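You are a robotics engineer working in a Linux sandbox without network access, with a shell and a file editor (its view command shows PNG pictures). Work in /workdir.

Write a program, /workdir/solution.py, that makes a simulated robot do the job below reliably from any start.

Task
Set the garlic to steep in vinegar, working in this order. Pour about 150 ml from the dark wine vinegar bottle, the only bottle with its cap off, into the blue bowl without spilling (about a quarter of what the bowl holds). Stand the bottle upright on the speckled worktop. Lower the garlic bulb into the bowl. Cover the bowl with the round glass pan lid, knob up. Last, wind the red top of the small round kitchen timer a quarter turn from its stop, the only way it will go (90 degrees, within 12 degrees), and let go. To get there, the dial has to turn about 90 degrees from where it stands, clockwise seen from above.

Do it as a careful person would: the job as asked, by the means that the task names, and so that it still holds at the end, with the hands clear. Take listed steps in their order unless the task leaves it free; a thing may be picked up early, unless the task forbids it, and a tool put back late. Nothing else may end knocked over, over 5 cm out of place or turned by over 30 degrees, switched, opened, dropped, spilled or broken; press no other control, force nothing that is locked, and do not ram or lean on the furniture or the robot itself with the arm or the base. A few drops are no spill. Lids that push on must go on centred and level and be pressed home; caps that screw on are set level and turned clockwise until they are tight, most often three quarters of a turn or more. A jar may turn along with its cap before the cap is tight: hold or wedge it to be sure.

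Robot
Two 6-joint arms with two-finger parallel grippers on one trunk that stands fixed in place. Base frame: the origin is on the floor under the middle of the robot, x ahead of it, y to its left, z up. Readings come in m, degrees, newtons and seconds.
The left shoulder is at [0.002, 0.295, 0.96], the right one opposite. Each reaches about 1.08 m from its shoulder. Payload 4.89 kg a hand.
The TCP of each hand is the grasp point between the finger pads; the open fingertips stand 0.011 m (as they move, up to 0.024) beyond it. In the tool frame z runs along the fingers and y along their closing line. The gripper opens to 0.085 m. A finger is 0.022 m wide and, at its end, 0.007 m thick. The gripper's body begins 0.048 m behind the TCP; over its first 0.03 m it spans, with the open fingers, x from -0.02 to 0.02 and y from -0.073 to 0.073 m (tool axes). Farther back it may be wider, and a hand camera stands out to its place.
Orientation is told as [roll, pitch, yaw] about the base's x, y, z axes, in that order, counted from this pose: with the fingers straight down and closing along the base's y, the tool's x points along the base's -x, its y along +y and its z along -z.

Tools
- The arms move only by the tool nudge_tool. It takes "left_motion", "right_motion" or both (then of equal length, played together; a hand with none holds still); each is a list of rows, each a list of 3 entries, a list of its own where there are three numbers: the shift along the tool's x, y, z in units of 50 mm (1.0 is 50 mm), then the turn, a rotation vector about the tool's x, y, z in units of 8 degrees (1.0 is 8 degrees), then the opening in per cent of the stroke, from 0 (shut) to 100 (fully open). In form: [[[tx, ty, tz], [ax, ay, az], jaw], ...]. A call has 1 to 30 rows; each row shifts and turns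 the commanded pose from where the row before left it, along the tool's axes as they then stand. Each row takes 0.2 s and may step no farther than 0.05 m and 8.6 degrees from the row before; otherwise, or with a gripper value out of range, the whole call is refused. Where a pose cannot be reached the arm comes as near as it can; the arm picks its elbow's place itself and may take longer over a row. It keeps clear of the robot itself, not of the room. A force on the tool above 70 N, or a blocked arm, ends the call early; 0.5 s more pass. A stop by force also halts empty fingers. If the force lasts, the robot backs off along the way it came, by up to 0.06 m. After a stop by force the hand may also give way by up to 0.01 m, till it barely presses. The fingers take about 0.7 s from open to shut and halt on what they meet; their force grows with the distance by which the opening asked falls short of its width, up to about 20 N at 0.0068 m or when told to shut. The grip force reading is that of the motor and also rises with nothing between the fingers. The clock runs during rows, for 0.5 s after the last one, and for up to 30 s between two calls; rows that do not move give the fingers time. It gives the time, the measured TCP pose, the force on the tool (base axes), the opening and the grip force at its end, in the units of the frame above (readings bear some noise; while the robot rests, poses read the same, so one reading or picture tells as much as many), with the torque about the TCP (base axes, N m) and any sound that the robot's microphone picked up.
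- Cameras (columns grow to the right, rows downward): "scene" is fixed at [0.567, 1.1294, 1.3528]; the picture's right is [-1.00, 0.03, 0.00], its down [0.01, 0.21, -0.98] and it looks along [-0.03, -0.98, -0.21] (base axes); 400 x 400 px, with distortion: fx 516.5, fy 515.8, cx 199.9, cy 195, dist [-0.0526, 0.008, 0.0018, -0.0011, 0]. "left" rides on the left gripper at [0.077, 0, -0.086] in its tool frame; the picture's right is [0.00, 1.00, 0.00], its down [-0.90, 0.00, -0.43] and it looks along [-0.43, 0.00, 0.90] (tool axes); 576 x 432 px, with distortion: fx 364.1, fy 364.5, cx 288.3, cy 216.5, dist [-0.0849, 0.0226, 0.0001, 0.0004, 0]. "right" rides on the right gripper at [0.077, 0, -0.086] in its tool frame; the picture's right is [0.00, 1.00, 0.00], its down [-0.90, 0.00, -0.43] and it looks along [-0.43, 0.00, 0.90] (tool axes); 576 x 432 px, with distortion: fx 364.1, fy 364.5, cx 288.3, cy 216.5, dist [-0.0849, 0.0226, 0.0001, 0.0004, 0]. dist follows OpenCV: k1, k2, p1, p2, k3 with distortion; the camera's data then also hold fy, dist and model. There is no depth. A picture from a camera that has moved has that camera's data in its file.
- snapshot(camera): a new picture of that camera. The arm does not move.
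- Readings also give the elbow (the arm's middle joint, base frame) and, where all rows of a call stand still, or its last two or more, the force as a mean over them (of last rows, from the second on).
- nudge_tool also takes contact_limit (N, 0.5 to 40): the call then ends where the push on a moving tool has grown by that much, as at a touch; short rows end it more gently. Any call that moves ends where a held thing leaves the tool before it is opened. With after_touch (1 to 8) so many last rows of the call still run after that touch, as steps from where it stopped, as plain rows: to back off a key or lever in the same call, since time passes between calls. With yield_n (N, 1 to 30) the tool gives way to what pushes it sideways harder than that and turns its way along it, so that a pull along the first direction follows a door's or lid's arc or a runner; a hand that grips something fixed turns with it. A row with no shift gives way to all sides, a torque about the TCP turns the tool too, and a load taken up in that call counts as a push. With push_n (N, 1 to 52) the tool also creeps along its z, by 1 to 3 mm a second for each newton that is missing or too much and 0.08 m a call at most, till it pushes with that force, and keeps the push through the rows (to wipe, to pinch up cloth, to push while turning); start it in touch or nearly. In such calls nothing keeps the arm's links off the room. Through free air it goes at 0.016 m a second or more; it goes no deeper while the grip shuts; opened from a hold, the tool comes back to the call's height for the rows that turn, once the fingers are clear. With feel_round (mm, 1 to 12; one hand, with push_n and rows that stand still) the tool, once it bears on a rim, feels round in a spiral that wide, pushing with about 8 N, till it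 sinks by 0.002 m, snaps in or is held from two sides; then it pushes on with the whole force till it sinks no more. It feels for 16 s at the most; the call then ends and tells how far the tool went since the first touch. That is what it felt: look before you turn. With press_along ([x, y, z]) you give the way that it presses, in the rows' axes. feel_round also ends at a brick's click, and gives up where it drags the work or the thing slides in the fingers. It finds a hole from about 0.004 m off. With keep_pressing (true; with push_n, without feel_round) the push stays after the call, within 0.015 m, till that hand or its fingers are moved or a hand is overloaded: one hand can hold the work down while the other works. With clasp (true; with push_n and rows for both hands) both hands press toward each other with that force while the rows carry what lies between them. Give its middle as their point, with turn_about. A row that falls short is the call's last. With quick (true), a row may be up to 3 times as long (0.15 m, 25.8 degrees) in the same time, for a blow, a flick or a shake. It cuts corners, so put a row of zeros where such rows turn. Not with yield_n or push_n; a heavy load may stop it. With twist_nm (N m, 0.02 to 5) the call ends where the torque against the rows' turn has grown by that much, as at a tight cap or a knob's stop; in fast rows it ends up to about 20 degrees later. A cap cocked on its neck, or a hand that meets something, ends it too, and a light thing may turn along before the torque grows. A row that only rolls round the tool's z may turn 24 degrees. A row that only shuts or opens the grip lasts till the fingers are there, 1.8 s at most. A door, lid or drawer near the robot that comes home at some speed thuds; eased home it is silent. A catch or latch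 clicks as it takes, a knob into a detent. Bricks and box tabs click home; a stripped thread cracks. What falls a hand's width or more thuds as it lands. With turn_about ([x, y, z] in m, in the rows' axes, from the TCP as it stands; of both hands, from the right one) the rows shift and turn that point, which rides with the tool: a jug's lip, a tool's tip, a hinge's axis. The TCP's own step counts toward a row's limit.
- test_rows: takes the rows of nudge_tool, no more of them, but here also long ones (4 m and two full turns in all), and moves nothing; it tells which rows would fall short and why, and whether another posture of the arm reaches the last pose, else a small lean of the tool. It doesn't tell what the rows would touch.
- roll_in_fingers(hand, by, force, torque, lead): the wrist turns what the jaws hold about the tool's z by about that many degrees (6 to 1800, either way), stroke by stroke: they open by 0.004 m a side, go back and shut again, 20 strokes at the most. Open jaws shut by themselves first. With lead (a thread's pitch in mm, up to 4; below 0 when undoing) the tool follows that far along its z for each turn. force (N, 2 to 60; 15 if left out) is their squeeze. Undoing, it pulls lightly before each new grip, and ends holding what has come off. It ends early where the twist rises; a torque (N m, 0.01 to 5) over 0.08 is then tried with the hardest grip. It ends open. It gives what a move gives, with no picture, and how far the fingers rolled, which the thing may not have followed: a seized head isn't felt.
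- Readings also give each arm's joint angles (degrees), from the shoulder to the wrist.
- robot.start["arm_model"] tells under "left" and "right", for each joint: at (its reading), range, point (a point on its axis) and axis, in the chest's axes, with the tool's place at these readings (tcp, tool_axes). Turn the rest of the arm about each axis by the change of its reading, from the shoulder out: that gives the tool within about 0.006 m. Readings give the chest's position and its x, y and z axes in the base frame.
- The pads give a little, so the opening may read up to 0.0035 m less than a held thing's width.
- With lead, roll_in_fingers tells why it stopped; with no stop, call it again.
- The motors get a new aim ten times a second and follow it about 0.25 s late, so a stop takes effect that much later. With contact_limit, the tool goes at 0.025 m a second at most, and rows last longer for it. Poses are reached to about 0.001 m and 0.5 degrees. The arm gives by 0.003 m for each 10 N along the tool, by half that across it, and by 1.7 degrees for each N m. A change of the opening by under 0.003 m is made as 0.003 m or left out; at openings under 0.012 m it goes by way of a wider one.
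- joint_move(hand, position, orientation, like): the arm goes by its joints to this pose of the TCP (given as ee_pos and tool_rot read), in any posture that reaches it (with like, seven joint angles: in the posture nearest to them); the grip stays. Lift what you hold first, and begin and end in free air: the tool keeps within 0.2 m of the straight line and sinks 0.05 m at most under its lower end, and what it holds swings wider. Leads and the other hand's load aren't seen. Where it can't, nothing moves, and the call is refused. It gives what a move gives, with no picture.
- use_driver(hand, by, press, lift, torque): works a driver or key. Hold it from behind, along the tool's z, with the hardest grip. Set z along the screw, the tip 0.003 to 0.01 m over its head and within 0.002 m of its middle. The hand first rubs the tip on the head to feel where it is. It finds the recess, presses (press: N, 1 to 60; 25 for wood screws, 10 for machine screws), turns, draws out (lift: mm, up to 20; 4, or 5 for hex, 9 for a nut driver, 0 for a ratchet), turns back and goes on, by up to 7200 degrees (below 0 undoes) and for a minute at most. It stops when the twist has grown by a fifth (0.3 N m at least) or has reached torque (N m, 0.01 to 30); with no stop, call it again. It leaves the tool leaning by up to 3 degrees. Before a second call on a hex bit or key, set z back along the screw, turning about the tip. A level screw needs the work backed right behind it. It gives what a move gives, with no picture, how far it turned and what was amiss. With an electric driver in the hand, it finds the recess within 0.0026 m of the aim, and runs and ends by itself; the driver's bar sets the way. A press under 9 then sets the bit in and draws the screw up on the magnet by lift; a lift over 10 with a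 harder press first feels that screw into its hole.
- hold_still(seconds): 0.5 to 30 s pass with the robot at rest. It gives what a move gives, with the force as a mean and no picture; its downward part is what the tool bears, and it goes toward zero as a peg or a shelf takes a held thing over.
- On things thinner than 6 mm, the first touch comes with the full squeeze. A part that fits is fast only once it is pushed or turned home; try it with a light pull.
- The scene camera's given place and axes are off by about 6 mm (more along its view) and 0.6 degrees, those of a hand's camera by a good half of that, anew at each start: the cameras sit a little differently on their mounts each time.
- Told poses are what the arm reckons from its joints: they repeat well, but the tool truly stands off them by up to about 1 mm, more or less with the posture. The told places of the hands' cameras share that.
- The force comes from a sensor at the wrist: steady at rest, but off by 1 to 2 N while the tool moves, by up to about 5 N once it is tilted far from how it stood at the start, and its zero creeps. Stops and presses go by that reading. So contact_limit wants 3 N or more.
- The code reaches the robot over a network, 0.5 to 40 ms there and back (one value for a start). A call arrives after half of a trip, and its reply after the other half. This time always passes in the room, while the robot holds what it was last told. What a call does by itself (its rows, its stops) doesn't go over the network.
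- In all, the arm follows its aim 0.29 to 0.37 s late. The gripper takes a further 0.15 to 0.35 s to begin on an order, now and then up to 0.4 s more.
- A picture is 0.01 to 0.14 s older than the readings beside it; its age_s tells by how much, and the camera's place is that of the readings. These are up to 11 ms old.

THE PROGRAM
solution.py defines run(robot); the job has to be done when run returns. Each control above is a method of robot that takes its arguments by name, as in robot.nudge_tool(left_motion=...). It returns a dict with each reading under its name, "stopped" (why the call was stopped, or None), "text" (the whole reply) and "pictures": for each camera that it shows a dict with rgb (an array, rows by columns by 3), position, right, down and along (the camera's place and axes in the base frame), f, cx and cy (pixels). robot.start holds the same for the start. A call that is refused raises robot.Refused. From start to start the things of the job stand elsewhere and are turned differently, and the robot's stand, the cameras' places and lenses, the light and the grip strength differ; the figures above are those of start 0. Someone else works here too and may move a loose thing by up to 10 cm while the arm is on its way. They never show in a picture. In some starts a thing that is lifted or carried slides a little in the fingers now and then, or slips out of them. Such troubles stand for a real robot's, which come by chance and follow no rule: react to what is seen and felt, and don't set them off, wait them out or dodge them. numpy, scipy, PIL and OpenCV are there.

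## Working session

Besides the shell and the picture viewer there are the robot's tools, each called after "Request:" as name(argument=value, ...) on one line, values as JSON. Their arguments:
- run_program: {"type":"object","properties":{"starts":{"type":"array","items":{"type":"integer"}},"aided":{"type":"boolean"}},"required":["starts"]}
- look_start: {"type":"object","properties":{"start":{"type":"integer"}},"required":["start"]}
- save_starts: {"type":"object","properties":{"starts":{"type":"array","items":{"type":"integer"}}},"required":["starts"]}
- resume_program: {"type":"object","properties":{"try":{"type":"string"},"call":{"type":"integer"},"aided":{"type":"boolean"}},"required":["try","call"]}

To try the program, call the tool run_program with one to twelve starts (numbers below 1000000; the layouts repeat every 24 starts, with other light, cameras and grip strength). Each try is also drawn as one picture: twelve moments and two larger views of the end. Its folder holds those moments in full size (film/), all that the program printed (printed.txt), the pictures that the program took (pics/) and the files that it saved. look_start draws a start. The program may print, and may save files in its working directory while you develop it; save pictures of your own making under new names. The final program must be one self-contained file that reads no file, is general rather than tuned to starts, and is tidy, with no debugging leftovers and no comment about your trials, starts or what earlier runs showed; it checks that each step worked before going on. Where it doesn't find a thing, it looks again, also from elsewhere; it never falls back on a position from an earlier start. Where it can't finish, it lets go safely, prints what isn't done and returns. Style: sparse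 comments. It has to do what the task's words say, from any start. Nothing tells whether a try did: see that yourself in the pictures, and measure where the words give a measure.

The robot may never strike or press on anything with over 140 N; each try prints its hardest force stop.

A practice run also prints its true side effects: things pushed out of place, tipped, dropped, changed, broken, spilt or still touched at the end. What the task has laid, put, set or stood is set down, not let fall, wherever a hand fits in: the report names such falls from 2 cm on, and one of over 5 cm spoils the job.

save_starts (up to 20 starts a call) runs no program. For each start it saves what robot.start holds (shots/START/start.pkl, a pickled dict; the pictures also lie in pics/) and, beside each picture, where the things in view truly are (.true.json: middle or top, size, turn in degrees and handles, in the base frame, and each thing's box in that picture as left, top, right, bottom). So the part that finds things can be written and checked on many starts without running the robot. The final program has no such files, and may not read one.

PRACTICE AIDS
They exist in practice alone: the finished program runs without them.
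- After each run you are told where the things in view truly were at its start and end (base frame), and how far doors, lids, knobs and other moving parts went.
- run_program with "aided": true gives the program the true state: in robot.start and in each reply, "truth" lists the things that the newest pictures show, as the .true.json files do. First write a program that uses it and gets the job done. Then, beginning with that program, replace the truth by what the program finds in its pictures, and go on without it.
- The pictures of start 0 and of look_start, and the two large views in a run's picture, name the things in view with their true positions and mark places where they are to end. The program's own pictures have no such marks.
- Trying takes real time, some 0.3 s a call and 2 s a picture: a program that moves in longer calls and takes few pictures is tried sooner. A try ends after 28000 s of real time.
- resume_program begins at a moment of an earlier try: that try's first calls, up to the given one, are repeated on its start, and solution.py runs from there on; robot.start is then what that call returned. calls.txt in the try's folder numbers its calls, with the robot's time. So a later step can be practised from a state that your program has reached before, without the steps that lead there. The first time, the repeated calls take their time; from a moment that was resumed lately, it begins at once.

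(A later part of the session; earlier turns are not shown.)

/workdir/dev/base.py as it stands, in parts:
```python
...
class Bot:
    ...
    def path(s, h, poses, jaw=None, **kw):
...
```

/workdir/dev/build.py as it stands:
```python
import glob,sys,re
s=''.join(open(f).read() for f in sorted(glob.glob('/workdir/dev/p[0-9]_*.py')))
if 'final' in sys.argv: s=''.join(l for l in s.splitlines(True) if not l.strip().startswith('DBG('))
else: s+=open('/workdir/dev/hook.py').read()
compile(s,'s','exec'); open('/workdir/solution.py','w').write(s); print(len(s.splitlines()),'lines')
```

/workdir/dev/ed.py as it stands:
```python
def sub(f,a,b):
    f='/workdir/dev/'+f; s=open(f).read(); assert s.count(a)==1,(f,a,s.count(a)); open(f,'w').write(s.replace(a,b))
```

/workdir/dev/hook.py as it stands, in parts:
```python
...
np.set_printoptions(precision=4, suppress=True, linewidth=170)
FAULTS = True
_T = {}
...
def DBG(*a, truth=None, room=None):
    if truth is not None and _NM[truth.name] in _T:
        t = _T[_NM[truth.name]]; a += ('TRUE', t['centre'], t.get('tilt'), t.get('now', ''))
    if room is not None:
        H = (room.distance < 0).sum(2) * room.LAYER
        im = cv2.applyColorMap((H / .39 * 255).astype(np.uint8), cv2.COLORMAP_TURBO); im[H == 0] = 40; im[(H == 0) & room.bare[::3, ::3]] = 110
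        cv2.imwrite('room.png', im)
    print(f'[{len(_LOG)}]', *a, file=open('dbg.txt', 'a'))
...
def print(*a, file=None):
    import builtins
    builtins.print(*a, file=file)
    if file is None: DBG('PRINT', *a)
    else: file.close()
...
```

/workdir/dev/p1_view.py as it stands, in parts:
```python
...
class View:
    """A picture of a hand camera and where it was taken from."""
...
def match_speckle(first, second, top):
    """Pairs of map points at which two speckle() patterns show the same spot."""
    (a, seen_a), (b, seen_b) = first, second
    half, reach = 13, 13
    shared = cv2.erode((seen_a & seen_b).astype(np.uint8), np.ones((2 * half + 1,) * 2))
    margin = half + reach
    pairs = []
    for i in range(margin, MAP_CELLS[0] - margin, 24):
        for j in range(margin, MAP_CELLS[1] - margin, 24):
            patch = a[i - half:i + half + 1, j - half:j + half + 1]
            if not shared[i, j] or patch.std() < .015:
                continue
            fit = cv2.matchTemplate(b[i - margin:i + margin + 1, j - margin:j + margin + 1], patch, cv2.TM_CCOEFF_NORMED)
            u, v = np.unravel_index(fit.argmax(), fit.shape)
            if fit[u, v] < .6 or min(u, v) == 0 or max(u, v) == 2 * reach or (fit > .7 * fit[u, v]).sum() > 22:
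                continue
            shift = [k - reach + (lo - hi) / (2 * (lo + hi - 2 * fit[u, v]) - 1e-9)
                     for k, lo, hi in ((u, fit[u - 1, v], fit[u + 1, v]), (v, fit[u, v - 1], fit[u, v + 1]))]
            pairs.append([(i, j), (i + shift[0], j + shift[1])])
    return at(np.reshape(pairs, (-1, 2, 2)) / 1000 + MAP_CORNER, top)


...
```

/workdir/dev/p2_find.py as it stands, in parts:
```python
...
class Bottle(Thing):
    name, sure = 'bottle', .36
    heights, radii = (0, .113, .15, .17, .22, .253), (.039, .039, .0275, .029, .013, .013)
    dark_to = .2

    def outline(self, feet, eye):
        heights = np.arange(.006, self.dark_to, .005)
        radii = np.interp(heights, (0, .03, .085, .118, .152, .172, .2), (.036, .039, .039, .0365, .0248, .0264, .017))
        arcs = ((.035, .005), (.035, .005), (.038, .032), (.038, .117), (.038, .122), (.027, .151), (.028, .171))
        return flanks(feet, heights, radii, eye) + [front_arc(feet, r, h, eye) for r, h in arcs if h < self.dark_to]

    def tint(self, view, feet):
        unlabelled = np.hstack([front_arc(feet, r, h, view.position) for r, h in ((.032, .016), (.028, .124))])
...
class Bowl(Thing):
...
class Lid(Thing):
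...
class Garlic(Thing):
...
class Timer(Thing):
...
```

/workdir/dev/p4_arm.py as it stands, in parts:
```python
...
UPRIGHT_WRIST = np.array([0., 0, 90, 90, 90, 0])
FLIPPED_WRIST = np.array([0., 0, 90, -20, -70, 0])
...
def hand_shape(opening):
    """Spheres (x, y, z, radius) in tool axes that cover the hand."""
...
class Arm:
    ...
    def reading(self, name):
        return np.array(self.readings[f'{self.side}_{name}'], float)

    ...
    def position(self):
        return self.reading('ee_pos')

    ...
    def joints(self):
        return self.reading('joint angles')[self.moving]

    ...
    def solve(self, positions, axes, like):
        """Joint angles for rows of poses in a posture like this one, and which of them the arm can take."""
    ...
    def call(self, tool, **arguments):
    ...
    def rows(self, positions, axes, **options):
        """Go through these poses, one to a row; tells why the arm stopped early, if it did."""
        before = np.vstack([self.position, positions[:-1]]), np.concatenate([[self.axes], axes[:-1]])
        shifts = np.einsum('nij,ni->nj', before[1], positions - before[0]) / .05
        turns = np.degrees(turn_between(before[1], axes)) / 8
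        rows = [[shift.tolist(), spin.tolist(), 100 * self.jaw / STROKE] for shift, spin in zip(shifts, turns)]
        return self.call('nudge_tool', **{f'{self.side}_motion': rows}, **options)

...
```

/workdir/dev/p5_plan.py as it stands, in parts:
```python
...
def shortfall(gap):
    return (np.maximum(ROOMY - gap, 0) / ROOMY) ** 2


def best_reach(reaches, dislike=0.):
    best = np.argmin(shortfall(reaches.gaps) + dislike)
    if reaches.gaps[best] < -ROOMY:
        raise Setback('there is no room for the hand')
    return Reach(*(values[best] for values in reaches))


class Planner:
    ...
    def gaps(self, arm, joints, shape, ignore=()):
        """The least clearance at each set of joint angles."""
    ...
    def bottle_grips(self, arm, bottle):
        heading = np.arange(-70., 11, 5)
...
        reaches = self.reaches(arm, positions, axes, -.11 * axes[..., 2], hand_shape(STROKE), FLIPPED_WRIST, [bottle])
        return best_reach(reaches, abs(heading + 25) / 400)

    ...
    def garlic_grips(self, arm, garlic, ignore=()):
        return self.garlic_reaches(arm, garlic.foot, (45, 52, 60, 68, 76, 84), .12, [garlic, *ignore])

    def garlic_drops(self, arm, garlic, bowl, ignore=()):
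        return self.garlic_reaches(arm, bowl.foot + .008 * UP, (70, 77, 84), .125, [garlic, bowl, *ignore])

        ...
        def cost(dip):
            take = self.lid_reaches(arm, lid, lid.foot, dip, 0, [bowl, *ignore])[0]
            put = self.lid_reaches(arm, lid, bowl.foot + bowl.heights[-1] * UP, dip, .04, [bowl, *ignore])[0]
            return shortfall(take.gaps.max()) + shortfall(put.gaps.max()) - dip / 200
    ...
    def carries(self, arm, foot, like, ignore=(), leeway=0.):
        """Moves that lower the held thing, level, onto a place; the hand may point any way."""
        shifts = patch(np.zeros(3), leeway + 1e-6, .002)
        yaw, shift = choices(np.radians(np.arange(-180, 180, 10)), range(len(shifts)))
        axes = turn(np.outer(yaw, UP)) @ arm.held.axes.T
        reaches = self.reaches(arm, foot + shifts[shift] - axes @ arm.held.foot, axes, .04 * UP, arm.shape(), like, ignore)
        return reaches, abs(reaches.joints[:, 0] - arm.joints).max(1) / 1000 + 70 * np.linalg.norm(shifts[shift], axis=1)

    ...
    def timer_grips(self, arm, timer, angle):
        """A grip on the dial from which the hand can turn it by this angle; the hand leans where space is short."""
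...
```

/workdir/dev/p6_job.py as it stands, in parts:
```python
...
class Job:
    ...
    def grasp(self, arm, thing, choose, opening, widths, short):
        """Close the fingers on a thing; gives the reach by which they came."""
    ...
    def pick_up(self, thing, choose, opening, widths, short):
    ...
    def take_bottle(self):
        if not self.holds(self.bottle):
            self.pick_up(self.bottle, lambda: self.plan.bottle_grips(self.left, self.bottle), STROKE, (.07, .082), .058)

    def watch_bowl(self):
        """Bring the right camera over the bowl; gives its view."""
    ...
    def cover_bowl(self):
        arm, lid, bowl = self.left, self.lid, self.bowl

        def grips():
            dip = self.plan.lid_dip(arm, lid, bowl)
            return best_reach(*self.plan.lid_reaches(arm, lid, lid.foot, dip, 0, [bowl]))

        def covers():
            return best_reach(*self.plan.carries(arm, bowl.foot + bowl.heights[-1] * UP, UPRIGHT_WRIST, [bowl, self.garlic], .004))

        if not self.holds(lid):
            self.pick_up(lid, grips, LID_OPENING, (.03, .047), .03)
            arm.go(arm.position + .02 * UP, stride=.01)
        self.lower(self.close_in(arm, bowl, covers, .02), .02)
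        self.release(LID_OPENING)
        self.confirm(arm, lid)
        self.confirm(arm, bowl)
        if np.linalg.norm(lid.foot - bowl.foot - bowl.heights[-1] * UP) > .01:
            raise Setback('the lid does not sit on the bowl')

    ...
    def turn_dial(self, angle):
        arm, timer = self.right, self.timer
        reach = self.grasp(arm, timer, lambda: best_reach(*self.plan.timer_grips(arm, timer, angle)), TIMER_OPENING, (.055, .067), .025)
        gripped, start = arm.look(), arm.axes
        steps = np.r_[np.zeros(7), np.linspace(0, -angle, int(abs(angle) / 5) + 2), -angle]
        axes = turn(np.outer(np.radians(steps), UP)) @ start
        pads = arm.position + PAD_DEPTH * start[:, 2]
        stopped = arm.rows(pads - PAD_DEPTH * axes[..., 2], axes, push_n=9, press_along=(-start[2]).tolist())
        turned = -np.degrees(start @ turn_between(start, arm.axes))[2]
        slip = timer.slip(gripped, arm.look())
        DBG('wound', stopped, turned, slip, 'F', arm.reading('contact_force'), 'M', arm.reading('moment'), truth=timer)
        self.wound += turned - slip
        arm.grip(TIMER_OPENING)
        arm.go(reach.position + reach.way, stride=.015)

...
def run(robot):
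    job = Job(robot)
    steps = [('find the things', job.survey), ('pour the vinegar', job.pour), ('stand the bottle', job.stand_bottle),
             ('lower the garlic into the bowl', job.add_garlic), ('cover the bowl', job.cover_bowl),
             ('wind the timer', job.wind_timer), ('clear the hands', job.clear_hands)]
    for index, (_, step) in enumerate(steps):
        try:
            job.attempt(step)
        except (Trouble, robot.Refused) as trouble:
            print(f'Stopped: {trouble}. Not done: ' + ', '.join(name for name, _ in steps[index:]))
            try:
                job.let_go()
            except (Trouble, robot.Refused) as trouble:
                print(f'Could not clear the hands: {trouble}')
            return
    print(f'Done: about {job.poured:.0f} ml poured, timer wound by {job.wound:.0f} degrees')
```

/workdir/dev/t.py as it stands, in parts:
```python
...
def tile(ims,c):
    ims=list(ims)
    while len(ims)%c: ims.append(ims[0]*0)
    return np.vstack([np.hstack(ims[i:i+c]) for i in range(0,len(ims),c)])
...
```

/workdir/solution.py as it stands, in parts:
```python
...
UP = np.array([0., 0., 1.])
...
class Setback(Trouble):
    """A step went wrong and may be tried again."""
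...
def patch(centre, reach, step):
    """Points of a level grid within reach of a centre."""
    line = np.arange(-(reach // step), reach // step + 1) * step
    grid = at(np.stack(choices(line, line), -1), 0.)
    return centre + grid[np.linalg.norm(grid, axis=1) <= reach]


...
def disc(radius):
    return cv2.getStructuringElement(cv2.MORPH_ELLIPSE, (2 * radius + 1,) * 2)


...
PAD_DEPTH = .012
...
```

```bash
cd /workdir && cat dev/p3_room.py dev/p4_arm.py dev/p5_plan.py
```

```text
# The room

ROOMY = .02


class Room:
    """The space over the worktop that the cameras have seen to be free."""

    CELL, LAYER, LAYERS = 3, .012, 32
    # Wall cupboards hang this far over the worktop and this far back from its edge.
    HEADROOM, CUPBOARD_SETBACK = .645, .24

    def __init__(self, views, top, things):
        self.top = top
        shown = bare_cells(views, top)
        self.bare = shown.sum(0) > 2
        rows, columns = np.nonzero(cv2.morphologyEx(self.bare.astype(np.uint8), cv2.MORPH_OPEN, disc(12)))
        front, left = int(np.percentile(rows, .3)), int(np.percentile(columns, 99.7))
        self.front = MAP_CORNER[0] + front / 1000
        seen = cv2.morphologyEx(shown.max(0), cv2.MORPH_OPEN, disc(3)).astype(bool)
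        self.right_wall = MAP_CORNER[1] + np.percentile(np.nonzero(seen)[1], .3) / 1000
        self.worktop = np.zeros(MAP_CELLS, bool)
        self.worktop[front:, :left] = True
        solid = self.worktop & ~seen
        solid[:front + 12] = solid[:, left - 12:] = False
        cells = at(map_points(), top)
        for thing in things:
            covered = np.linalg.norm(cells - thing.foot, axis=-1) < max(thing.radii) + .005
            self.bare |= covered
            solid &= ~covered
        self.bare &= self.worktop
        layers = []
        for height in np.arange(self.LAYERS) * self.LAYER:
            for view, mask in zip(views, shown):
                solid &= ~self.seen_through(view, mask, height)
            layer = cv2.morphologyEx(solid.astype(np.uint8), cv2.MORPH_OPEN, disc(4 + int(6 * ramp(height, .03, .1))))
            layers.append(cv2.dilate(cv2.morphologyEx(layer, cv2.MORPH_CLOSE, disc(5)), disc(3))[::self.CELL, ::self.CELL])
        solid = np.dstack(layers[:1] + layers[:-1]) > 0
        spacing = (self.CELL / 1000, self.CELL / 1000, self.LAYER)
        self.distance = (ndimage.distance_transform_edt(~solid, spacing)
                         - ndimage.distance_transform_edt(solid, spacing)).astype(np.float32)

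    def seen_through(self, view, mask, height):
        """The cells at this height behind which the view shows bare worktop."""
        eye = view.position[2] - self.top
        if height > eye - .03:
            return np.zeros(MAP_CELLS, bool)
        scale = eye / (eye - height)
        row, column = (view.position[:2] - MAP_CORNER) * 1000 * (1 - scale)
        spread = np.array([[scale, 0, column], [0, scale, row]])
        return cv2.warpAffine(mask, spread, MAP_CELLS[::-1], flags=cv2.INTER_NEAREST | cv2.WARP_INVERSE_MAP) > 0

    def bare_places(self, radius):
        """Places where a round foot stands wholly on bare worktop."""
        foot = disc(int(radius * 1000) + 6).astype(np.float32)
        bare = cv2.filter2D(self.bare.astype(np.float32), -1, foot / foot.sum()) > .85
        within = cv2.erode(self.worktop.astype(np.uint8), foot.astype(np.uint8)) > 0
        within &= np.roll(within, 30, 0)
        return at(map_points(12)[(bare & within)[::12, ::12]], self.top)

    def gap(self, points):
        """The distance of points from all but the things of the job."""
        index = (points - at(MAP_CORNER, self.top)) / (self.CELL / 1000, self.CELL / 1000, self.LAYER)
        gap = ndimage.map_coordinates(self.distance, np.moveaxis(index, -1, 0), order=1, mode='nearest')
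        height = points[..., 2] - self.top
        cupboards = np.maximum(self.HEADROOM - height, self.front + self.CUPBOARD_SETBACK - points[..., 0])
        clutter = np.maximum(gap, height - self.LAYER * self.LAYERS)
        return np.minimum.reduce([clutter, height + ROOMY, cupboards, points[..., 1] - self.right_wall])


# The arms

UPRIGHT_WRIST = np.array([0., 0, 90, 90, 90, 0])
FLIPPED_WRIST = np.array([0., 0, 90, -20, -70, 0])
STROKE = .085
TOOL_DOWN = np.diag([-1., 1., -1.])
CAMERA_PLACE, CAMERA_SIGHT = np.array([.077, 0, -.086]), np.array([-.43, 0, .9])

Held = collections.namedtuple('Held', 'thing foot axes width')


def hand_shape(opening):
    """Spheres (x, y, z, radius) in tool axes that cover the hand."""
    half = opening / 2
    tip = np.interp(opening, (.04, .052, .066, .085), (.023, .021, .018, .011))
    levels = np.array([-.09, -.076, -.065, -.055, -.046, -.038, -.026, -.012, 0, tip])
    backs = np.interp(levels, (-.09, -.046, -.038, -.01), (.069, half + .036, half + .034, half + .008))
    widths = np.interp(levels, (-.026, -.012), (.015, .011))
    spheres = [(edge * x, side * y, z, 0) for x, y, z in zip(widths, backs, levels) for edge in (-1, 0, 1) for side in (-1, 1)]
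    spheres += [(0, 0, z, .04) for z in np.arange(-.105, -.29, -.025)]
    spheres += [(0, 0, -.07, .025), (.08, 0, -.095, .024), (.05, 0, -.1, .02), (-.04, 0, -.097, .024)]
    return np.array(spheres)


class Arm:
    def __init__(self, robot, readings, side):
        self.robot, self.readings, self.side = robot, readings, side
        model = robot.start['arm_model'][side]
        self.moving = np.ptp(model['range'], axis=1) > 0
        self.zero, self.range, self.points, self.spins = (
            np.array(model[key], float)[self.moving] for key in ('at', 'range', 'point', 'axis'))
        self.spins /= np.linalg.norm(self.spins, axis=1, keepdims=True)
        self.points += robot.start['chest position']
        self.tool = np.add(model['tcp'], robot.start['chest position']), np.transpose(model['tool_axes'])
        self.mount = np.zeros(6)
        self.jaw = STROKE
        self.held = None

    def reading(self, name):
        return np.array(self.readings[f'{self.side}_{name}'], float)

    @property
    def position(self):
        return self.reading('ee_pos')

    @property
    def axes(self):
        return Rotation.from_euler('xyz', self.reading('tool_rot'), degrees=True).as_matrix() @ TOOL_DOWN

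    @property
    def joints(self):
        return self.reading('joint angles')[self.moving]

    def forward(self, joints):
        """The tool's positions and axes, and the joints' points and axes, for rows of joint angles."""
        rotation, shift = np.tile(np.eye(3), (len(joints), 1, 1)), np.zeros((len(joints), 3))
        points, spins = [], []
        for angles, point, spin in zip(np.radians(joints - self.zero).T, self.points, self.spins):
            points.append(rotation @ point + shift)
            spins.append(rotation @ spin)
            rotation = rotation @ turn(angles[:, None] * spin)
            shift = points[-1] - rotation @ point
        return rotation @ self.tool[0] + shift, rotation @ self.tool[1], np.stack(points, 1), np.stack(spins, 1)

    def solve(self, positions, axes, like):
        """Joint angles for rows of poses in a posture like this one, and which of them the arm can take."""
        joints = np.array(np.broadcast_to(like, (len(positions), 6)))
        for _ in range(40):
            tool, tool_axes, points, spins = self.forward(joints)
            error = np.hstack([positions - tool, .3 * np.cross(tool_axes[..., 2], axes[..., 2])])
            motion = np.concatenate([np.cross(spins, tool[:, None] - points),
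                                     .3 * np.cross(tool_axes[:, None, :, 2], np.cross(spins, tool_axes[:, None, :, 2]))], 2)
            motion = motion[:, :5]
            step = np.linalg.solve(motion @ motion.swapaxes(1, 2) + 1e-4 * np.eye(5), motion @ error[..., None])[..., 0]
            joints[:, :5] += np.degrees(step / np.maximum(1, abs(step).max(1, keepdims=True) / .25))
            if abs(error).max() < 1e-4:
                break
        roll = np.degrees((tool_axes @ turn_between(tool_axes, axes)[..., None])[..., 0] * spins[:, 5]).sum(1)
        joints[:, 5] = (joints[:, 5] + roll + 180) % 360 - 180
        bend = joints[:, 4] * np.sign(np.asarray(like)[..., 4])
        within = ((joints > self.range[:, 0] + 8) & (joints < self.range[:, 1] - 8)).all(1)
        return joints, within & (abs(error).max(1) < 1e-3) & (bend > 22) & (bend < 142) & (joints[:, 2] > 18)

    def shape(self, opening=None):
        """Spheres in tool axes that cover the hand and what it holds."""
        if not self.held:
            return hand_shape(opening or self.jaw)
        return holding_shape(self.held)

    def spheres(self, joints, shape):
        """Centres and radii of the spheres that cover a shape at the tool, the wrist and the forearm."""
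        tool, axes, points, _ = self.forward(joints)
        elbow, forearm, wrist = points[:, 2], points[:, 3], points[:, 4]
        links = np.stack([wrist, forearm, forearm + (forearm - wrist) / 4, forearm + (elbow - forearm) / 4], 1)
        return np.hstack([tool[:, None] + shape[:, :3] @ axes.swapaxes(1, 2), links]), np.r_[shape[:, 3], [.05] * 4]

    def look(self):
        return View(self.robot.snapshot(camera=self.side)['pictures'][self.side], self.side, self.reading('opening'), self.mount)

    def call(self, tool, **arguments):
        self.readings.update(getattr(self.robot, tool)(**arguments))
        if self.held and self.reading('opening') < .005:
            name, self.held = self.held.thing.name, None
            raise Setback(f'the {name} slipped out')
        if self.held:
            self.held.thing.foot = self.position + self.axes @ self.held.foot
        return self.readings['stopped']

    def rows(self, positions, axes, **options):
        """Go through these poses, one to a row; tells why the arm stopped early, if it did."""
        before = np.vstack([self.position, positions[:-1]]), np.concatenate([[self.axes], axes[:-1]])
        shifts = np.einsum('nij,ni->nj', before[1], positions - before[0]) / .05
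        turns = np.degrees(turn_between(before[1], axes)) / 8
        rows = [[shift.tolist(), spin.tolist(), 100 * self.jaw / STROKE] for shift, spin in zip(shifts, turns)]
        return self.call('nudge_tool', **{f'{self.side}_motion': rows}, **options)

    def follow(self, positions, axes, stride=.036, swing=7., **options):
        """Go along a path with a gentle start and end; tells whether a touch that was asked for ended it."""
        positions, axes = np.vstack([self.position, positions]), np.concatenate([[self.axes], axes])
        effort = np.maximum(np.linalg.norm(np.diff(positions, axis=0), axis=1) / stride,
                            np.degrees(np.linalg.norm(turn_between(axes[:-1], axes[1:]), axis=1)) / swing)
        effort = np.r_[0, np.cumsum(effort + 1e-6)]
        turning = Slerp(effort, Rotation.from_matrix(axes))
        ends = np.linspace(0, effort[-1], int(effort[-1] // 25) + 2)
        for first, last in zip(ends, ends[1:]):
            count = int(last - first) + (3 if last - first > 2 else 2)
            speed = np.minimum(1, np.minimum(np.arange(1, count + 1), np.arange(count, 0, -1)) / 3)
            marks = np.minimum(first + (last - first) * np.r_[np.cumsum(speed) / speed.sum(), 1], last)
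            along = np.column_stack([np.interp(marks, effort, values) for values in positions.T])
            stopped = self.rows(along, turning(marks).as_matrix(), **options)
            if stopped and options.get('contact_limit'):
                return True
            if stopped or np.linalg.norm(self.position - along[-1]) > .012:
                raise Setback(f'the {self.side} arm was held up: {stopped or "out of reach"}')
        return False

    def go(self, position, axes=None, **options):
        return self.follow(np.array([position], float), [self.axes if axes is None else axes], **options)

    def grip(self, opening):
        self.jaw = opening
        self.rows(self.position[None], self.axes[None])

    def change_posture(self, position, axes, like):
        joints = np.zeros(len(self.moving))
        joints[self.moving] = self.solve(np.array([position]), axes[None], like)[0][0]
        angles = Rotation.from_matrix(axes @ TOOL_DOWN).as_euler('xyz', degrees=True)
        self.call('joint_move', hand=self.side, position=list(position), orientation=angles.tolist(), like=joints.tolist())
        self.call('hold_still', seconds=.5)


def holding_shape(held):
    shell = held.foot + held.thing.shell() @ held.axes.T
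    return np.vstack([hand_shape(held.width), np.pad(shell, ((0, 0), (0, 1)))])


# Planning

Reaches = collections.namedtuple('Reaches', 'positions axes ways joints gaps')
Reach = collections.namedtuple('Reach', 'position axes way joints gap')
GARLIC_OPENING, LID_OPENING, TIMER_OPENING = .064, .062, .076
PAD_DEPTH = .012
BOTTLE_GRIP_DIP, BOTTLE_GRIP_HEIGHT = 20, .096


def shortfall(gap):
    return (np.maximum(ROOMY - gap, 0) / ROOMY) ** 2


def best_reach(reaches, dislike=0.):
    best = np.argmin(shortfall(reaches.gaps) + dislike)
    if reaches.gaps[best] < -ROOMY:
        raise Setback('there is no room for the hand')
    return Reach(*(values[best] for values in reaches))


class Planner:
    """Chooses poses and paths that keep clear of the room, the things and the other arm."""

    def __init__(self, room, things, arms):
        self.room, self.things, self.arms = room, things, arms
        self.failed = []

    def gaps(self, arm, joints, shape, ignore=()):
        """The least clearance at each set of joint angles."""
        centres, radii = arm.spheres(joints.reshape(-1, 6), shape)
        gap = self.room.gap(centres)
        for thing in self.things:
            if thing not in ignore and not (arm.held and arm.held.thing is thing):
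                gap = np.minimum(gap, thing.gap(centres))
        gap = (gap - radii).min(1)
        other, = (each for each in self.arms if each is not arm)
        (others,), other_radii = other.spheres(other.joints[None], np.array([[0, 0, -.06, .08], [0, 0, -.2, .05]]))
        for centre, radius in zip(others, other_radii):
            gap = np.minimum(gap, (np.linalg.norm(centres - centre, axis=-1) - radii).min(1) - radius)
        return gap.reshape(joints.shape[:-1])

    def sweeps(self, arm, positions, axes, shape, like, ignore=()):
        """Joint angles along short paths (path, pose, ...) and each path's least clearance."""
        joints, able = arm.solve(positions.reshape(-1, 3), axes.reshape(-1, 3, 3), like)
        joints = joints.reshape(len(positions), -1, 6)
        able = able.reshape(len(positions), -1).all(1) & (abs(np.diff(joints, axis=1)) < 60).all((1, 2))
        gaps = np.full(len(positions), -1.)
        if able.any():
            gaps[able] = self.gaps(arm, joints[able], shape, ignore).min(1)
        return joints, gaps

    def reaches(self, arm, positions, axes, ways, shape, like, ignore=()):
        """Straight moves that end at these poses; a way leads from the pose back to where its move begins."""
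        ways = np.broadcast_to(ways, positions.shape)
        line = positions[:, None] + ways[:, None] * np.array([1, .7, .45, .25, .1, 0])[:, None]
        joints, gaps = self.sweeps(arm, line, np.repeat(axes[:, None], 6, 1), shape, like, ignore)
        for reach in self.failed:
            alike = np.linalg.norm(turn_between(axes, reach.axes), axis=1) < .3
            gaps -= .015 * (alike & (np.linalg.norm(positions - reach.position, axis=1) < .02))
        return Reaches(positions, axes, ways, joints, gaps)

    def route(self, arm, goal):
        """Poses that lead to these joint angles by a short way with room to spare."""
        start = arm.solve(arm.position[None], arm.axes[None], arm.joints)[0][0]
        stages = start + np.outer([0, 0, .5, 1, 1], goal - start)
        places, axes = arm.forward(stages)[:2]
        detours = np.vstack([np.zeros(3), ring(np.zeros(3), .05, 0, 8), ring(np.zeros(3), .11, 0, 8)])
        heights, detour = choices(self.room.top + np.array([0, .15, .2, .25, .29, .33]), range(len(detours)))
        corners = np.tile(places, (len(heights), 1, 1))
        corners[:, 2, :2] = (places[0, :2] + places[4, :2]) / 2 + detours[detour, :2]
        corners[:, 1:4, 2] = np.maximum(corners[:, 1:4, 2], heights[:, None])
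        joints, able = arm.solve(corners.reshape(-1, 3), np.tile(axes, (len(heights), 1, 1)),
                                 np.tile(stages, (len(heights), 1)))
        joints, able = joints.reshape(-1, 5, 6), able.reshape(-1, 5)[:, 1:4].all(1)
        joints = np.concatenate([[start + np.outer(np.linspace(0, 1, 5), goal - start)],
                                 joints[able & (abs(joints - stages) < 90).all((1, 2))]])
        marks = np.r_[np.linspace(0, 1, 5)[:-1], np.linspace(1, 3, 27)[:-1], np.linspace(3, 4, 5)]
        weights = np.array([np.interp(marks, range(5), unit) for unit in np.eye(5)]).T
        paths = weights @ joints
        tool = arm.forward(paths.reshape(-1, 6))[0].reshape(len(paths), -1, 3)
        steps = np.linalg.norm(np.diff(tool, axis=1), axis=2)
        gaps = self.gaps(arm, paths, arm.shape())
        travel = steps + abs(np.diff(paths[..., 5], axis=1)) / 600
        cost = (travel * 25 * shortfall(gaps[:, 1:] - .008) + steps).sum(1)
        best = cost.argmin()
        DBG('route', arm.side, len(paths), 'gap', gaps[best].min().round(4), 'ends', gaps[best][[0, -1]].round(4), 'len', steps[best].sum().round(2), 'zmax', tool[best, :, 2].max().round(3))
        if gaps[best].min() < min(gaps[best, 0], gaps[best, -1], 0) - .02:
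            raise Setback(f'there is no free way for the {arm.side} hand')
        return arm.forward(paths[best, 1:])[:2]

    def vantage(self, arm, thing, views):
        """Joint angles from which the camera has a new view of a thing; the hand keeps its tilt."""
        target = thing.foot + .4 * thing.heights[-1] * UP
        yaw, distance, side = choices(np.radians(np.arange(-60, 61, 15)), (.27, .32, .37, .42), (-.06, 0, .06))
        axes = turn(np.outer(yaw, UP)) @ arm.axes
        eyes = target - distance[:, None] * (axes @ CAMERA_SIGHT) + side[:, None] * axes[..., 1] - .03 * axes[..., 0]
        positions = eyes - axes @ CAMERA_PLACE
        joints, gaps = self.sweeps(arm, positions[:, None], axes[:, None], arm.shape(), arm.joints)
        sight = eyes[:, None] + (target + .01 * UP - eyes)[:, None] * np.linspace(0, 1, 20)[:, None]
        cost = 4 * shortfall(gaps - .01) + 3 * (self.room.gap(sight) < 0).mean(1) + distance + .1 * abs(yaw)
        cost += abs(joints[:, 0, 5] - arm.joints[5]) > 120
        for view in views:
            cost += ramp(np.linalg.norm(eyes - view.position, axis=1), .14, 0)
        if gaps[cost.argmin()] < 0:
            raise Setback('there is no place to look from')
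        return joints[cost.argmin(), 0]

    def bottle_grips(self, arm, bottle):
        heading = np.arange(-70., 11, 5)
        axes = aim(heading, BOTTLE_GRIP_DIP, 0)
        positions = bottle.foot + BOTTLE_GRIP_HEIGHT * UP - .002 * bearing(heading)
        reaches = self.reaches(arm, positions, axes, -.11 * axes[..., 2], hand_shape(STROKE), FLIPPED_WRIST, [bottle])
        return best_reach(reaches, abs(heading + 25) / 400)

    def pour_poses(self, arm, bowl, heading, lift, aside, tilts):
        """Tool poses that tip the held bottle to the right of the heading, with its lip over the bowl."""
        tilts = np.asarray(tilts, float)
        ahead, spout = bearing(heading), bearing(heading - 90)
        upright = arm.held.axes.T
        upright = turn(UP * (np.radians(heading) - np.arctan2(upright[1, 2], upright[0, 2]))) @ upright
        tipping = turn(np.outer(np.radians(tilts), ahead))
        axes = tipping @ upright
        lips = axes @ arm.held.foot + tipping @ (arm.held.thing.heights[-1] * UP + .012 * spout)
        shape = arm.shape()
        lowest = (axes[:, 2] @ shape[:, :3].T - shape[:, 3]).min(1)
        early = ramp(tilts, 50, 0)
        positions = bowl.foot + aside * ahead - np.outer(.015 + .12 * early, spout) - lips
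        return at(positions, bowl.foot[2] + bowl.heights[-1] + lift + .02 * early - lowest), axes

    def pour(self, arm, bowl):
        """The poses by tilt of the best way to pour, and the joint angles at which it begins."""
        heading, lift, aside = choices(np.arange(-55., -4, 5), (-.02, -.01, 0, .01, .025, .04, .06), (0, -.012))
        tilts = np.arange(0, 101, 10)
        poses = [self.pour_poses(arm, bowl, *option, tilts) for option in zip(heading, lift, aside)]
        joints, gaps = self.sweeps(arm, *map(np.array, zip(*poses)), arm.shape(), FLIPPED_WRIST)
        best = np.argmin(shortfall(gaps) + 8 * lift + 8 * abs(aside) + abs(heading + 25) / 400)
        DBG('pour plan', heading[best], lift[best], aside[best], 'gap', gaps[best].round(4), joints[best, [0, 8]].round(0))
        if gaps[best] < -ROOMY:
            raise Setback('there is no room to pour')
        return functools.partial(self.pour_poses, arm, bowl, heading[best], lift[best], aside[best]), joints[best, 0]

    def watch(self, arm, bowl):
        """Joint angles from which the camera looks into the bowl and, past it, at the bottle that pours."""
        heading, back, height = choices((40, 48, 56, 64), (.09, .11, .13), (.3, .32, .34))
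        positions = bowl.foot - back[:, None] * bearing(heading) + np.outer(height, UP)
        joints, gaps = self.sweeps(arm, positions[:, None], aim(heading, 78)[:, None], arm.shape(), UPRIGHT_WRIST)
        best = np.argmin(shortfall(gaps - .01) + back + height + abs(heading - 56) / 300)
        DBG('watch', heading[best], back[best], height[best], gaps[best].round(4), joints[best, 0].round(0))
        return joints[best, 0]

    def garlic_reaches(self, arm, foot, dips, distance, ignore):
        heading, dip, roll = choices(np.arange(-90, 61, 10), dips, np.arange(0, 360, 10))
        axes = aim(heading, dip, roll)
        level = abs(axes[:, 2, 1]) < .2
        axes = axes[level]
        positions = foot + .022 * UP - .009 * axes[..., 2]
        reaches = self.reaches(arm, positions, axes, -distance * axes[..., 2], hand_shape(GARLIC_OPENING), UPRIGHT_WRIST, ignore)
        return reaches, abs(dip[level] - 75) / 300 + abs(reaches.joints[:, 0, 5]) / 2000 + abs(axes[:, 2, 1]) / 2

    def garlic_grips(self, arm, garlic, ignore=()):
        return self.garlic_reaches(arm, garlic.foot, (45, 52, 60, 68, 76, 84), .12, [garlic, *ignore])

    def garlic_drops(self, arm, garlic, bowl, ignore=()):
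        return self.garlic_reaches(arm, bowl.foot + .008 * UP, (70, 77, 84), .125, [garlic, bowl, *ignore])

    def lid_reaches(self, arm, lid, foot, dip, lift, ignore):
        axes = aim(np.arange(-120., 91, 10), dip)
        held = Held(lid, -axes[0].T @ (.052 * UP - .008 * axes[0, :, 2]), axes[0].T, LID_OPENING)
        ways = lift * UP if lift else -.11 * axes[..., 2]
        shape = holding_shape(held) if lift else hand_shape(LID_OPENING)
        reaches = self.reaches(arm, foot - axes @ held.foot, axes, ways, shape, UPRIGHT_WRIST, [lid, *ignore])
        return reaches, abs(reaches.joints[:, 0, 5]) / 2000

    def lid_dip(self, arm, lid, bowl, ignore=()):
        """The steepest hand that can both take the lid and put it on the bowl."""
        def cost(dip):
            take = self.lid_reaches(arm, lid, lid.foot, dip, 0, [bowl, *ignore])[0]
            put = self.lid_reaches(arm, lid, bowl.foot + bowl.heights[-1] * UP, dip, .04, [bowl, *ignore])[0]
            return shortfall(take.gaps.max()) + shortfall(put.gaps.max()) - dip / 200
        return min((80, 72, 64), key=cost)

    def carries(self, arm, foot, like, ignore=(), leeway=0.):
        """Moves that lower the held thing, level, onto a place; the hand may point any way."""
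        shifts = patch(np.zeros(3), leeway + 1e-6, .002)
        yaw, shift = choices(np.radians(np.arange(-180, 180, 10)), range(len(shifts)))
        axes = turn(np.outer(yaw, UP)) @ arm.held.axes.T
        reaches = self.reaches(arm, foot + shifts[shift] - axes @ arm.held.foot, axes, .04 * UP, arm.shape(), like, ignore)
        return reaches, abs(reaches.joints[:, 0] - arm.joints).max(1) / 1000 + 70 * np.linalg.norm(shifts[shift], axis=1)

    def bottle_stand(self, arm, bottle, bowl, garlic, lid, home):
        """Where to stand the bottle: on bare worktop and out of the way of the later steps."""
        places = self.room.bare_places(max(bottle.radii))
        shell = places[:, None] + bottle.shell()
        gap = self.room.gap(shell)
        for thing in self.things:
            if thing is not bottle:
                gap = np.minimum(gap, thing.gap(shell))
        usable = (gap.min(1) > .003) & (apart(places, home) < .35)
        places, cost = places[usable], shortfall(gap.min(1)[usable]) + .3 * apart(places[usable], home)
        rim = bowl.foot + bowl.heights[-1] * UP
        dip = self.lid_dip(arm, lid, bowl, [bottle])
        later = [(*self.garlic_grips(arm, garlic), GARLIC_OPENING), (*self.garlic_drops(arm, garlic, bowl), GARLIC_OPENING),
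                 (*self.lid_reaches(arm, lid, lid.foot, dip, 0, []), LID_OPENING),
                 (*self.lid_reaches(arm, lid, rim, dip, .04, [bowl]), LID_OPENING)]
        for reaches, dislike, opening in later:
            good = np.argsort(shortfall(reaches.gaps) + dislike)[:120]
            centres, radii = arm.spheres(reaches.joints[good].reshape(-1, 6), hand_shape(opening))
            for index, place in enumerate(places):
                gaps = (bottle.gap(centres, place) - radii).reshape(len(good), -1).min(1)
                cost[index] += 2 * (shortfall(np.minimum(gaps, reaches.gaps[good])) + .3 * shortfall(gaps) + dislike[good]).min()
        passing = apart(places[:, None], np.linspace(lid.foot, rim, 12)) - max(lid.radii) - max(bottle.radii)
        cost += shortfall(passing[:, 0]) + shortfall(passing[:, -1]) + .3 * ramp(passing.min(1), ROOMY, 0)
        options = []
        for index in np.argsort(cost)[:25]:
            reaches, dislike = self.carries(arm, places[index], FLIPPED_WRIST)
            leaving = self.reaches(arm, reaches.positions, reaches.axes, -.11 * reaches.axes[..., 2], hand_shape(STROKE), FLIPPED_WRIST)
            reaches = reaches._replace(gaps=np.minimum(reaches.gaps, leaving.gaps))
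            options.append((cost[index] + (shortfall(reaches.gaps) + dislike).min(), index, reaches, dislike))
        if not options:
            raise Setback('there is no bare place for the bottle')
        DBG('stand', len(places), places[min(options)[1]], 'cost', round(min(options)[0], 2), 'best before reach', cost.min().round(2))
        return best_reach(*min(options)[2:])

    def timer_grips(self, arm, timer, angle):
        """A grip on the dial from which the hand can turn it by this angle; the hand leans where space is short."""
        heading, dip = choices(np.arange(-60., 151, 10), (90, 80, 70, 60))
        turning = np.stack([aim(heading - angle * part, dip) for part in np.linspace(0, 1, 7)], 1)
        positions = timer.foot + (.049 + .003 * np.cos(np.radians(dip)))[:, None, None] * UP - PAD_DEPTH * turning[..., 2]
        shape = hand_shape(TIMER_OPENING)
        reaches = self.reaches(arm, positions[:, 0], turning[:, 0], -.08 * turning[:, 0, :, 2], shape, UPRIGHT_WRIST, [timer])
        gaps = self.sweeps(arm, positions, turning, shape, UPRIGHT_WRIST, [timer])[1]
        DBG('timer gaps', np.minimum(reaches.gaps, gaps).reshape(-1, 4).max(0))
        return reaches._replace(gaps=np.minimum(reaches.gaps, gaps)), abs(heading - angle / 2) / 300 + (90 - dip) / 100
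```

```bash
cd /workdir/dev && cat > /tmp/e.py <<'EOF'
import sys; sys.path.insert(0,'/workdir/dev')
from ed import sub
sub('hook.py', 'FAULTS = True', 'FAULTS = False')
sub('p6_job.py', "        stopped = arm.rows(pads - PAD_DEPTH", "        arm.rows(pads - PAD_DEPTH")
sub('p6_job.py', "DBG('wound', stopped, turned", "DBG('wound', arm.readings['stopped'], turned")
sub('p4_arm.py', """        self.readings.update(getattr(self.robot, tool)(**arguments))
""", """        try:
            self.readings.update(getattr(self.robot, tool)(**arguments))
        except self.robot.Refused as refusal:
            raise Setback(f'a move was refused: {refusal}') from refusal
""")
sub('p6_job.py', """        except (Trouble, robot.Refused) as trouble:
            print(f'Stopped""", """        except Trouble as trouble:
            print(f'Stopped""")
sub('p6_job.py', """            except (Trouble, robot.Refused) as trouble:
                print(f'Could not clear the hands: {trouble}')""", """            except Trouble as further:
                print(f'Could not clear the hands: {further}')""")
EOF
python3 /tmp/e.py && cd .. && python3 dev/build.py final && awk 'length>125{print FILENAME": "FNR": "length}' solution.py; python3 -m pyflakes solution.py 2>&1 | head; python3 - <<'EOF'
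import ast,collections
src=open('/workdir/solution.py').read(); t=ast.parse(src)
names=collections.Counter()
for n in ast.walk(t):
    if isinstance(n,ast.Name) and isinstance(n.ctx,ast.Load): names[n.id]+=1
    if isinstance(n,ast.Attribute) and isinstance(n.ctx,ast.Load): names[n.attr]+=1
for n in ast.walk(t):
    if isinstance(n,(ast.FunctionDef,ast.ClassDef)) and not names[n.name]: print('unused def',n.name)
    if isinstance(n,ast.Attribute) and isinstance(n.ctx,ast.Store) and not names[n.attr]: print('unused attr',n.attr)
    if isinstance(n,ast.Name) and isinstance(n.ctx,ast.Store) and not names[n.id]: print('unused name',n.id,n.lineno)
    if isinstance(n,ast.FunctionDef):
        loads={m.id for m in ast.walk(n) if isinstance(m,ast.Name) and isinstance(m.ctx,ast.Load)}
        for m in ast.walk(n):
            if isinstance(m,ast.Name) and isinstance(m.ctx,ast.Store) and m.id not in loads and m.id!='_': print('local',n.name,m.id)
        for a in n.args.args:
            if a.arg not in loads and a.arg!='self': print('arg',n.name,a.arg)
EOF
```

```text
1350 lines
solution.py: 547: 127
solution.py: 626: 129
solution.py: 841: 129
solution.py: 894: 129
solution.py: 900: 136
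solution.py: 913: 126
solution.py: 1240: 133
solution.py: 1258: 131
solution.py: 1283: 136
python3.13: No module named pyflakes
unused def run
unused def __init__
arg outline feet
arg outline eye
arg tint view
arg tint feet
arg outline eye
arg tint view
unused def __init__
unused def __init__
unused def __init__
unused def __init__
unused name _ 223
unused name _ 320
unused name _ 596
unused name _ 1034
unused name _ 1144
unused name _ 1167
unused name _ 1273
unused name _ 620
unused name _ 1340
unused name _ 248
unused name _ 248
unused name _ 1344
```

```bash
cd /workdir && awk 'length>120 && !/DBG\(/{print FILENAME":"FNR": "$0}' dev/p[0-9]_*.py
```

```text
dev/p1_view.py:94:             fit = cv2.matchTemplate(b[i - margin:i + margin + 1, j - margin:j + margin + 1], patch, cv2.TM_CCOEFF_NORMED)
dev/p2_find.py:89:         aside = np.hypot(offset[..., 0], offset[..., 1]) - np.interp(offset[..., 2], self.heights, self.radii) - self.doubt
dev/p3_room.py:39:             layers.append(cv2.dilate(cv2.morphologyEx(layer, cv2.MORPH_CLOSE, disc(5)), disc(3))[::self.CELL, ::self.CELL])
dev/p4_arm.py:21:     spheres = [(edge * x, side * y, z, 0) for x, y, z in zip(widths, backs, levels) for edge in (-1, 0, 1) for side in (-1, 1)]
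dev/p4_arm.py:74:                                      .3 * np.cross(tool_axes[:, None, :, 2], np.cross(spins, tool_axes[:, None, :, 2]))], 2)
dev/p4_arm.py:100:         return View(self.robot.snapshot(camera=self.side)['pictures'][self.side], self.side, self.reading('opening'), self.mount)
dev/p4_arm.py:153:         self.call('joint_move', hand=self.side, position=list(position), orientation=angles.tolist(), like=joints.tolist())
dev/p5_plan.py:159:         reaches = self.reaches(arm, positions, axes, -distance * axes[..., 2], hand_shape(GARLIC_OPENING), UPRIGHT_WRIST, ignore)
dev/p5_plan.py:189:         reaches = self.reaches(arm, foot + shifts[shift] - axes @ arm.held.foot, axes, .04 * UP, arm.shape(), like, ignore)
dev/p5_plan.py:190:         return reaches, abs(reaches.joints[:, 0] - arm.joints).max(1) / 1000 + 70 * np.linalg.norm(shifts[shift], axis=1)
dev/p5_plan.py:204:         later = [(*self.garlic_grips(arm, garlic), GARLIC_OPENING), (*self.garlic_drops(arm, garlic, bowl), GARLIC_OPENING),
dev/p5_plan.py:212:                 cost[index] += 2 * (shortfall(np.minimum(gaps, reaches.gaps[good])) + .3 * shortfall(gaps) + dislike[good]).min()
dev/p5_plan.py:218:             leaving = self.reaches(arm, reaches.positions, reaches.axes, -.11 * reaches.axes[..., 2], hand_shape(STROKE), FLIPPED_WRIST)
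dev/p5_plan.py:230:         positions = timer.foot + (.049 + .003 * np.cos(np.radians(dip)))[:, None, None] * UP - PAD_DEPTH * turning[..., 2]
dev/p5_plan.py:232:         reaches = self.reaches(arm, positions[:, 0], turning[:, 0], -.08 * turning[:, 0, :, 2], shape, UPRIGHT_WRIST, [timer])
dev/p6_job.py:27:         self.things = self.bottle, self.bowl, self.garlic, self.lid, self.timer = Bottle(), Bowl(), Garlic(), Lid(), Timer()
dev/p6_job.py:337:             reach = self.pick_up(garlic, lambda: best_reach(*self.plan.garlic_grips(arm, garlic)), GARLIC_OPENING, (.036, .061), .05)
dev/p6_job.py:355:             return best_reach(*self.plan.carries(arm, bowl.foot + bowl.heights[-1] * UP, UPRIGHT_WRIST, [bowl, self.garlic], .004))
dev/p6_job.py:380:         reach = self.grasp(arm, timer, lambda: best_reach(*self.plan.timer_grips(arm, timer, angle)), TIMER_OPENING, (.055, .067), .025)
```

```bash
cd /workdir/dev && cat > /tmp/e.py <<'EOF'
import sys; sys.path.insert(0,'/workdir/dev')
from ed import sub
sub('p1_view.py', """            patch = a[i - half:i + half + 1, j - half:j + half + 1]
            if not shared[i, j] or patch.std() < .015:
                continue
            fit = cv2.matchTemplate(b[i - margin:i + margin + 1, j - margin:j + margin + 1], patch, cv2.TM_CCOEFF_NORMED)
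""", """            tile = a[i - half:i + half + 1, j - half:j + half + 1]
            if not shared[i, j] or tile.std() < .015:
                continue
            around = b[i - margin:i + margin + 1, j - margin:j + margin + 1]
            fit = cv2.matchTemplate(around, tile, cv2.TM_CCOEFF_NORMED)
""")
sub('p2_find.py', """        aside = np.hypot(offset[..., 0], offset[..., 1]) - np.interp(offset[..., 2], self.heights, self.radii) - self.doubt
""", """        radius = np.interp(offset[..., 2], self.heights, self.radii) + self.doubt
        aside = np.hypot(offset[..., 0], offset[..., 1]) - radius
""")
sub('p3_room.py', """            layers.append(cv2.dilate(cv2.morphologyEx(layer, cv2.MORPH_CLOSE, disc(5)), disc(3))[::self.CELL, ::self.CELL])
""", """            layer = cv2.dilate(cv2.morphologyEx(layer, cv2.MORPH_CLOSE, disc(5)), disc(3))
            layers.append(layer[::self.CELL, ::self.CELL])
""")
sub('p4_arm.py', """    spheres = [(edge * x, side * y, z, 0) for x, y, z in zip(widths, backs, levels) for edge in (-1, 0, 1) for side in (-1, 1)]
""", """    spheres = [(edge * x, side * y, z, 0) for x, y, z in zip(widths, backs, levels)
               for edge in (-1, 0, 1) for side in (-1, 1)]
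""")
sub('p4_arm.py', """            error = np.hstack([positions - tool, .3 * np.cross(tool_axes[..., 2], axes[..., 2])])
            motion = np.concatenate([np.cross(spins, tool[:, None] - points),
                                     .3 * np.cross(tool_axes[:, None, :, 2], np.cross(spins, tool_axes[:, None, :, 2]))], 2)
            motion = motion[:, :5]
""", """            error = np.hstack([positions - tool, .3 * np.cross(tool_axes[..., 2], axes[..., 2])])
            fingers = tool_axes[:, None, :, 2]
            motion = np.concatenate([np.cross(spins, tool[:, None] - points),
                                     .3 * np.cross(fingers, np.cross(spins, fingers))], 2)[:, :5]
""")
sub('p4_arm.py', """        return View(self.robot.snapshot(camera=self.side)['pictures'][self.side], self.side, self.reading('opening'), self.mount)
""", """        picture = self.robot.snapshot(camera=self.side)['pictures'][self.side]
        return View(picture, self.side, self.reading('opening'), self.mount)
""")
sub('p4_arm.py', """        self.call('joint_move', hand=self.side, position=list(position), orientation=angles.tolist(), like=joints.tolist())
""", """        self.call('joint_move', hand=self.side, position=position.tolist(), orientation=angles.tolist(),
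                  like=joints.tolist())
""")
sub('p4_arm.py', "self.solve(np.array([position]), axes[None], like)[0][0]", "self.solve(position[None], axes[None], like)[0][0]")
sub('p5_plan.py', """        reaches = self.reaches(arm, positions, axes, -distance * axes[..., 2], hand_shape(GARLIC_OPENING), UPRIGHT_WRIST, ignore)
""", """        shape = hand_shape(GARLIC_OPENING)
        reaches = self.reaches(arm, positions, axes, -distance * axes[..., 2], shape, UPRIGHT_WRIST, ignore)
""")
sub('p5_plan.py', """        reaches = self.reaches(arm, foot + shifts[shift] - axes @ arm.held.foot, axes, .04 * UP, arm.shape(), like, ignore)
        return reaches, abs(reaches.joints[:, 0] - arm.joints).max(1) / 1000 + 70 * np.linalg.norm(shifts[shift], axis=1)
""", """        positions = foot + shifts[shift] - axes @ arm.held.foot
        reaches = self.reaches(arm, positions, axes, .04 * UP, arm.shape(), like, ignore)
        swing = abs(reaches.joints[:, 0] - arm.joints).max(1)
        return reaches, swing / 1000 + 70 * np.linalg.norm(shifts[shift], axis=1)
""")
sub('p5_plan.py', """        later = [(*self.garlic_grips(arm, garlic), GARLIC_OPENING), (*self.garlic_drops(arm, garlic, bowl), GARLIC_OPENING),
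""", """        later = [(*self.garlic_grips(arm, garlic), GARLIC_OPENING),
                 (*self.garlic_drops(arm, garlic, bowl), GARLIC_OPENING),
""")
sub('p5_plan.py', """                cost[index] += 2 * (shortfall(np.minimum(gaps, reaches.gaps[good])) + .3 * shortfall(gaps) + dislike[good]).min()
""", """                cramped = shortfall(np.minimum(gaps, reaches.gaps[good])) + .3 * shortfall(gaps)
                cost[index] += 2 * (cramped + dislike[good]).min()
""")
sub('p5_plan.py', """            leaving = self.reaches(arm, reaches.positions, reaches.axes, -.11 * reaches.axes[..., 2], hand_shape(STROKE), FLIPPED_WRIST)
""", """            ways = -.11 * reaches.axes[..., 2]
            leaving = self.reaches(arm, reaches.positions, reaches.axes, ways, hand_shape(STROKE), FLIPPED_WRIST)
""")
sub('p5_plan.py', """        positions = timer.foot + (.049 + .003 * np.cos(np.radians(dip)))[:, None, None] * UP - PAD_DEPTH * turning[..., 2]
        shape = hand_shape(TIMER_OPENING)
        reaches = self.reaches(arm, positions[:, 0], turning[:, 0], -.08 * turning[:, 0, :, 2], shape, UPRIGHT_WRIST, [timer])
""", """        height = .049 + .003 * np.cos(np.radians(dip))
        positions = timer.foot + height[:, None, None] * UP - PAD_DEPTH * turning[..., 2]
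        shape, axes = hand_shape(TIMER_OPENING), turning[:, 0]
        reaches = self.reaches(arm, positions[:, 0], axes, -.08 * axes[..., 2], shape, UPRIGHT_WRIST, [timer])
""")
sub('p6_job.py', """        self.things = self.bottle, self.bowl, self.garlic, self.lid, self.timer = Bottle(), Bowl(), Garlic(), Lid(), Timer()
""", """        self.things = Bottle(), Bowl(), Garlic(), Lid(), Timer()
        self.bottle, self.bowl, self.garlic, self.lid, self.timer = self.things
""")
sub('p6_job.py', """            reach = self.pick_up(garlic, lambda: best_reach(*self.plan.garlic_grips(arm, garlic)), GARLIC_OPENING, (.036, .061), .05)
""", """            reach = self.pick_up(garlic, lambda: best_reach(*self.plan.garlic_grips(arm, garlic)),
                                 GARLIC_OPENING, widths=(.036, .061), short=.05)
""")
sub('p6_job.py', """            return best_reach(*self.plan.carries(arm, bowl.foot + bowl.heights[-1] * UP, UPRIGHT_WRIST, [bowl, self.garlic], .004))
""", """            rim = bowl.foot + bowl.heights[-1] * UP
            return best_reach(*self.plan.carries(arm, rim, UPRIGHT_WRIST, [bowl, self.garlic], leeway=.004))
""")
sub('p6_job.py', """        reach = self.grasp(arm, timer, lambda: best_reach(*self.plan.timer_grips(arm, timer, angle)), TIMER_OPENING, (.055, .067), .025)
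""", """        reach = self.grasp(arm, timer, lambda: best_reach(*self.plan.timer_grips(arm, timer, angle)),
                           TIMER_OPENING, widths=(.055, .067), short=.025)
""")
sub('p6_job.py', """            self.pick_up(self.bottle, lambda: self.plan.bottle_grips(self.left, self.bottle), STROKE, (.07, .082), .058)
""", """            self.pick_up(self.bottle, lambda: self.plan.bottle_grips(self.left, self.bottle),
                         STROKE, widths=(.07, .082), short=.058)
""")
sub('p6_job.py', "self.pick_up(lid, grips, LID_OPENING, (.03, .047), .03)", "self.pick_up(lid, grips, LID_OPENING, widths=(.03, .047), short=.03)")
sub('p2_find.py', """    dark_to = .2
""", """    # Its outline shows well only as high as the vinegar stands.
    dark_to = .2
""")
EOF
python3 /tmp/e.py && cd .. && python3 dev/build.py final && awk 'length>120{print FILENAME": "FNR": "length}' solution.py; grep -n "DBG\|truth" solution.py; python3 dev/build.py
```

```text
1369 lines
1460 lines
```

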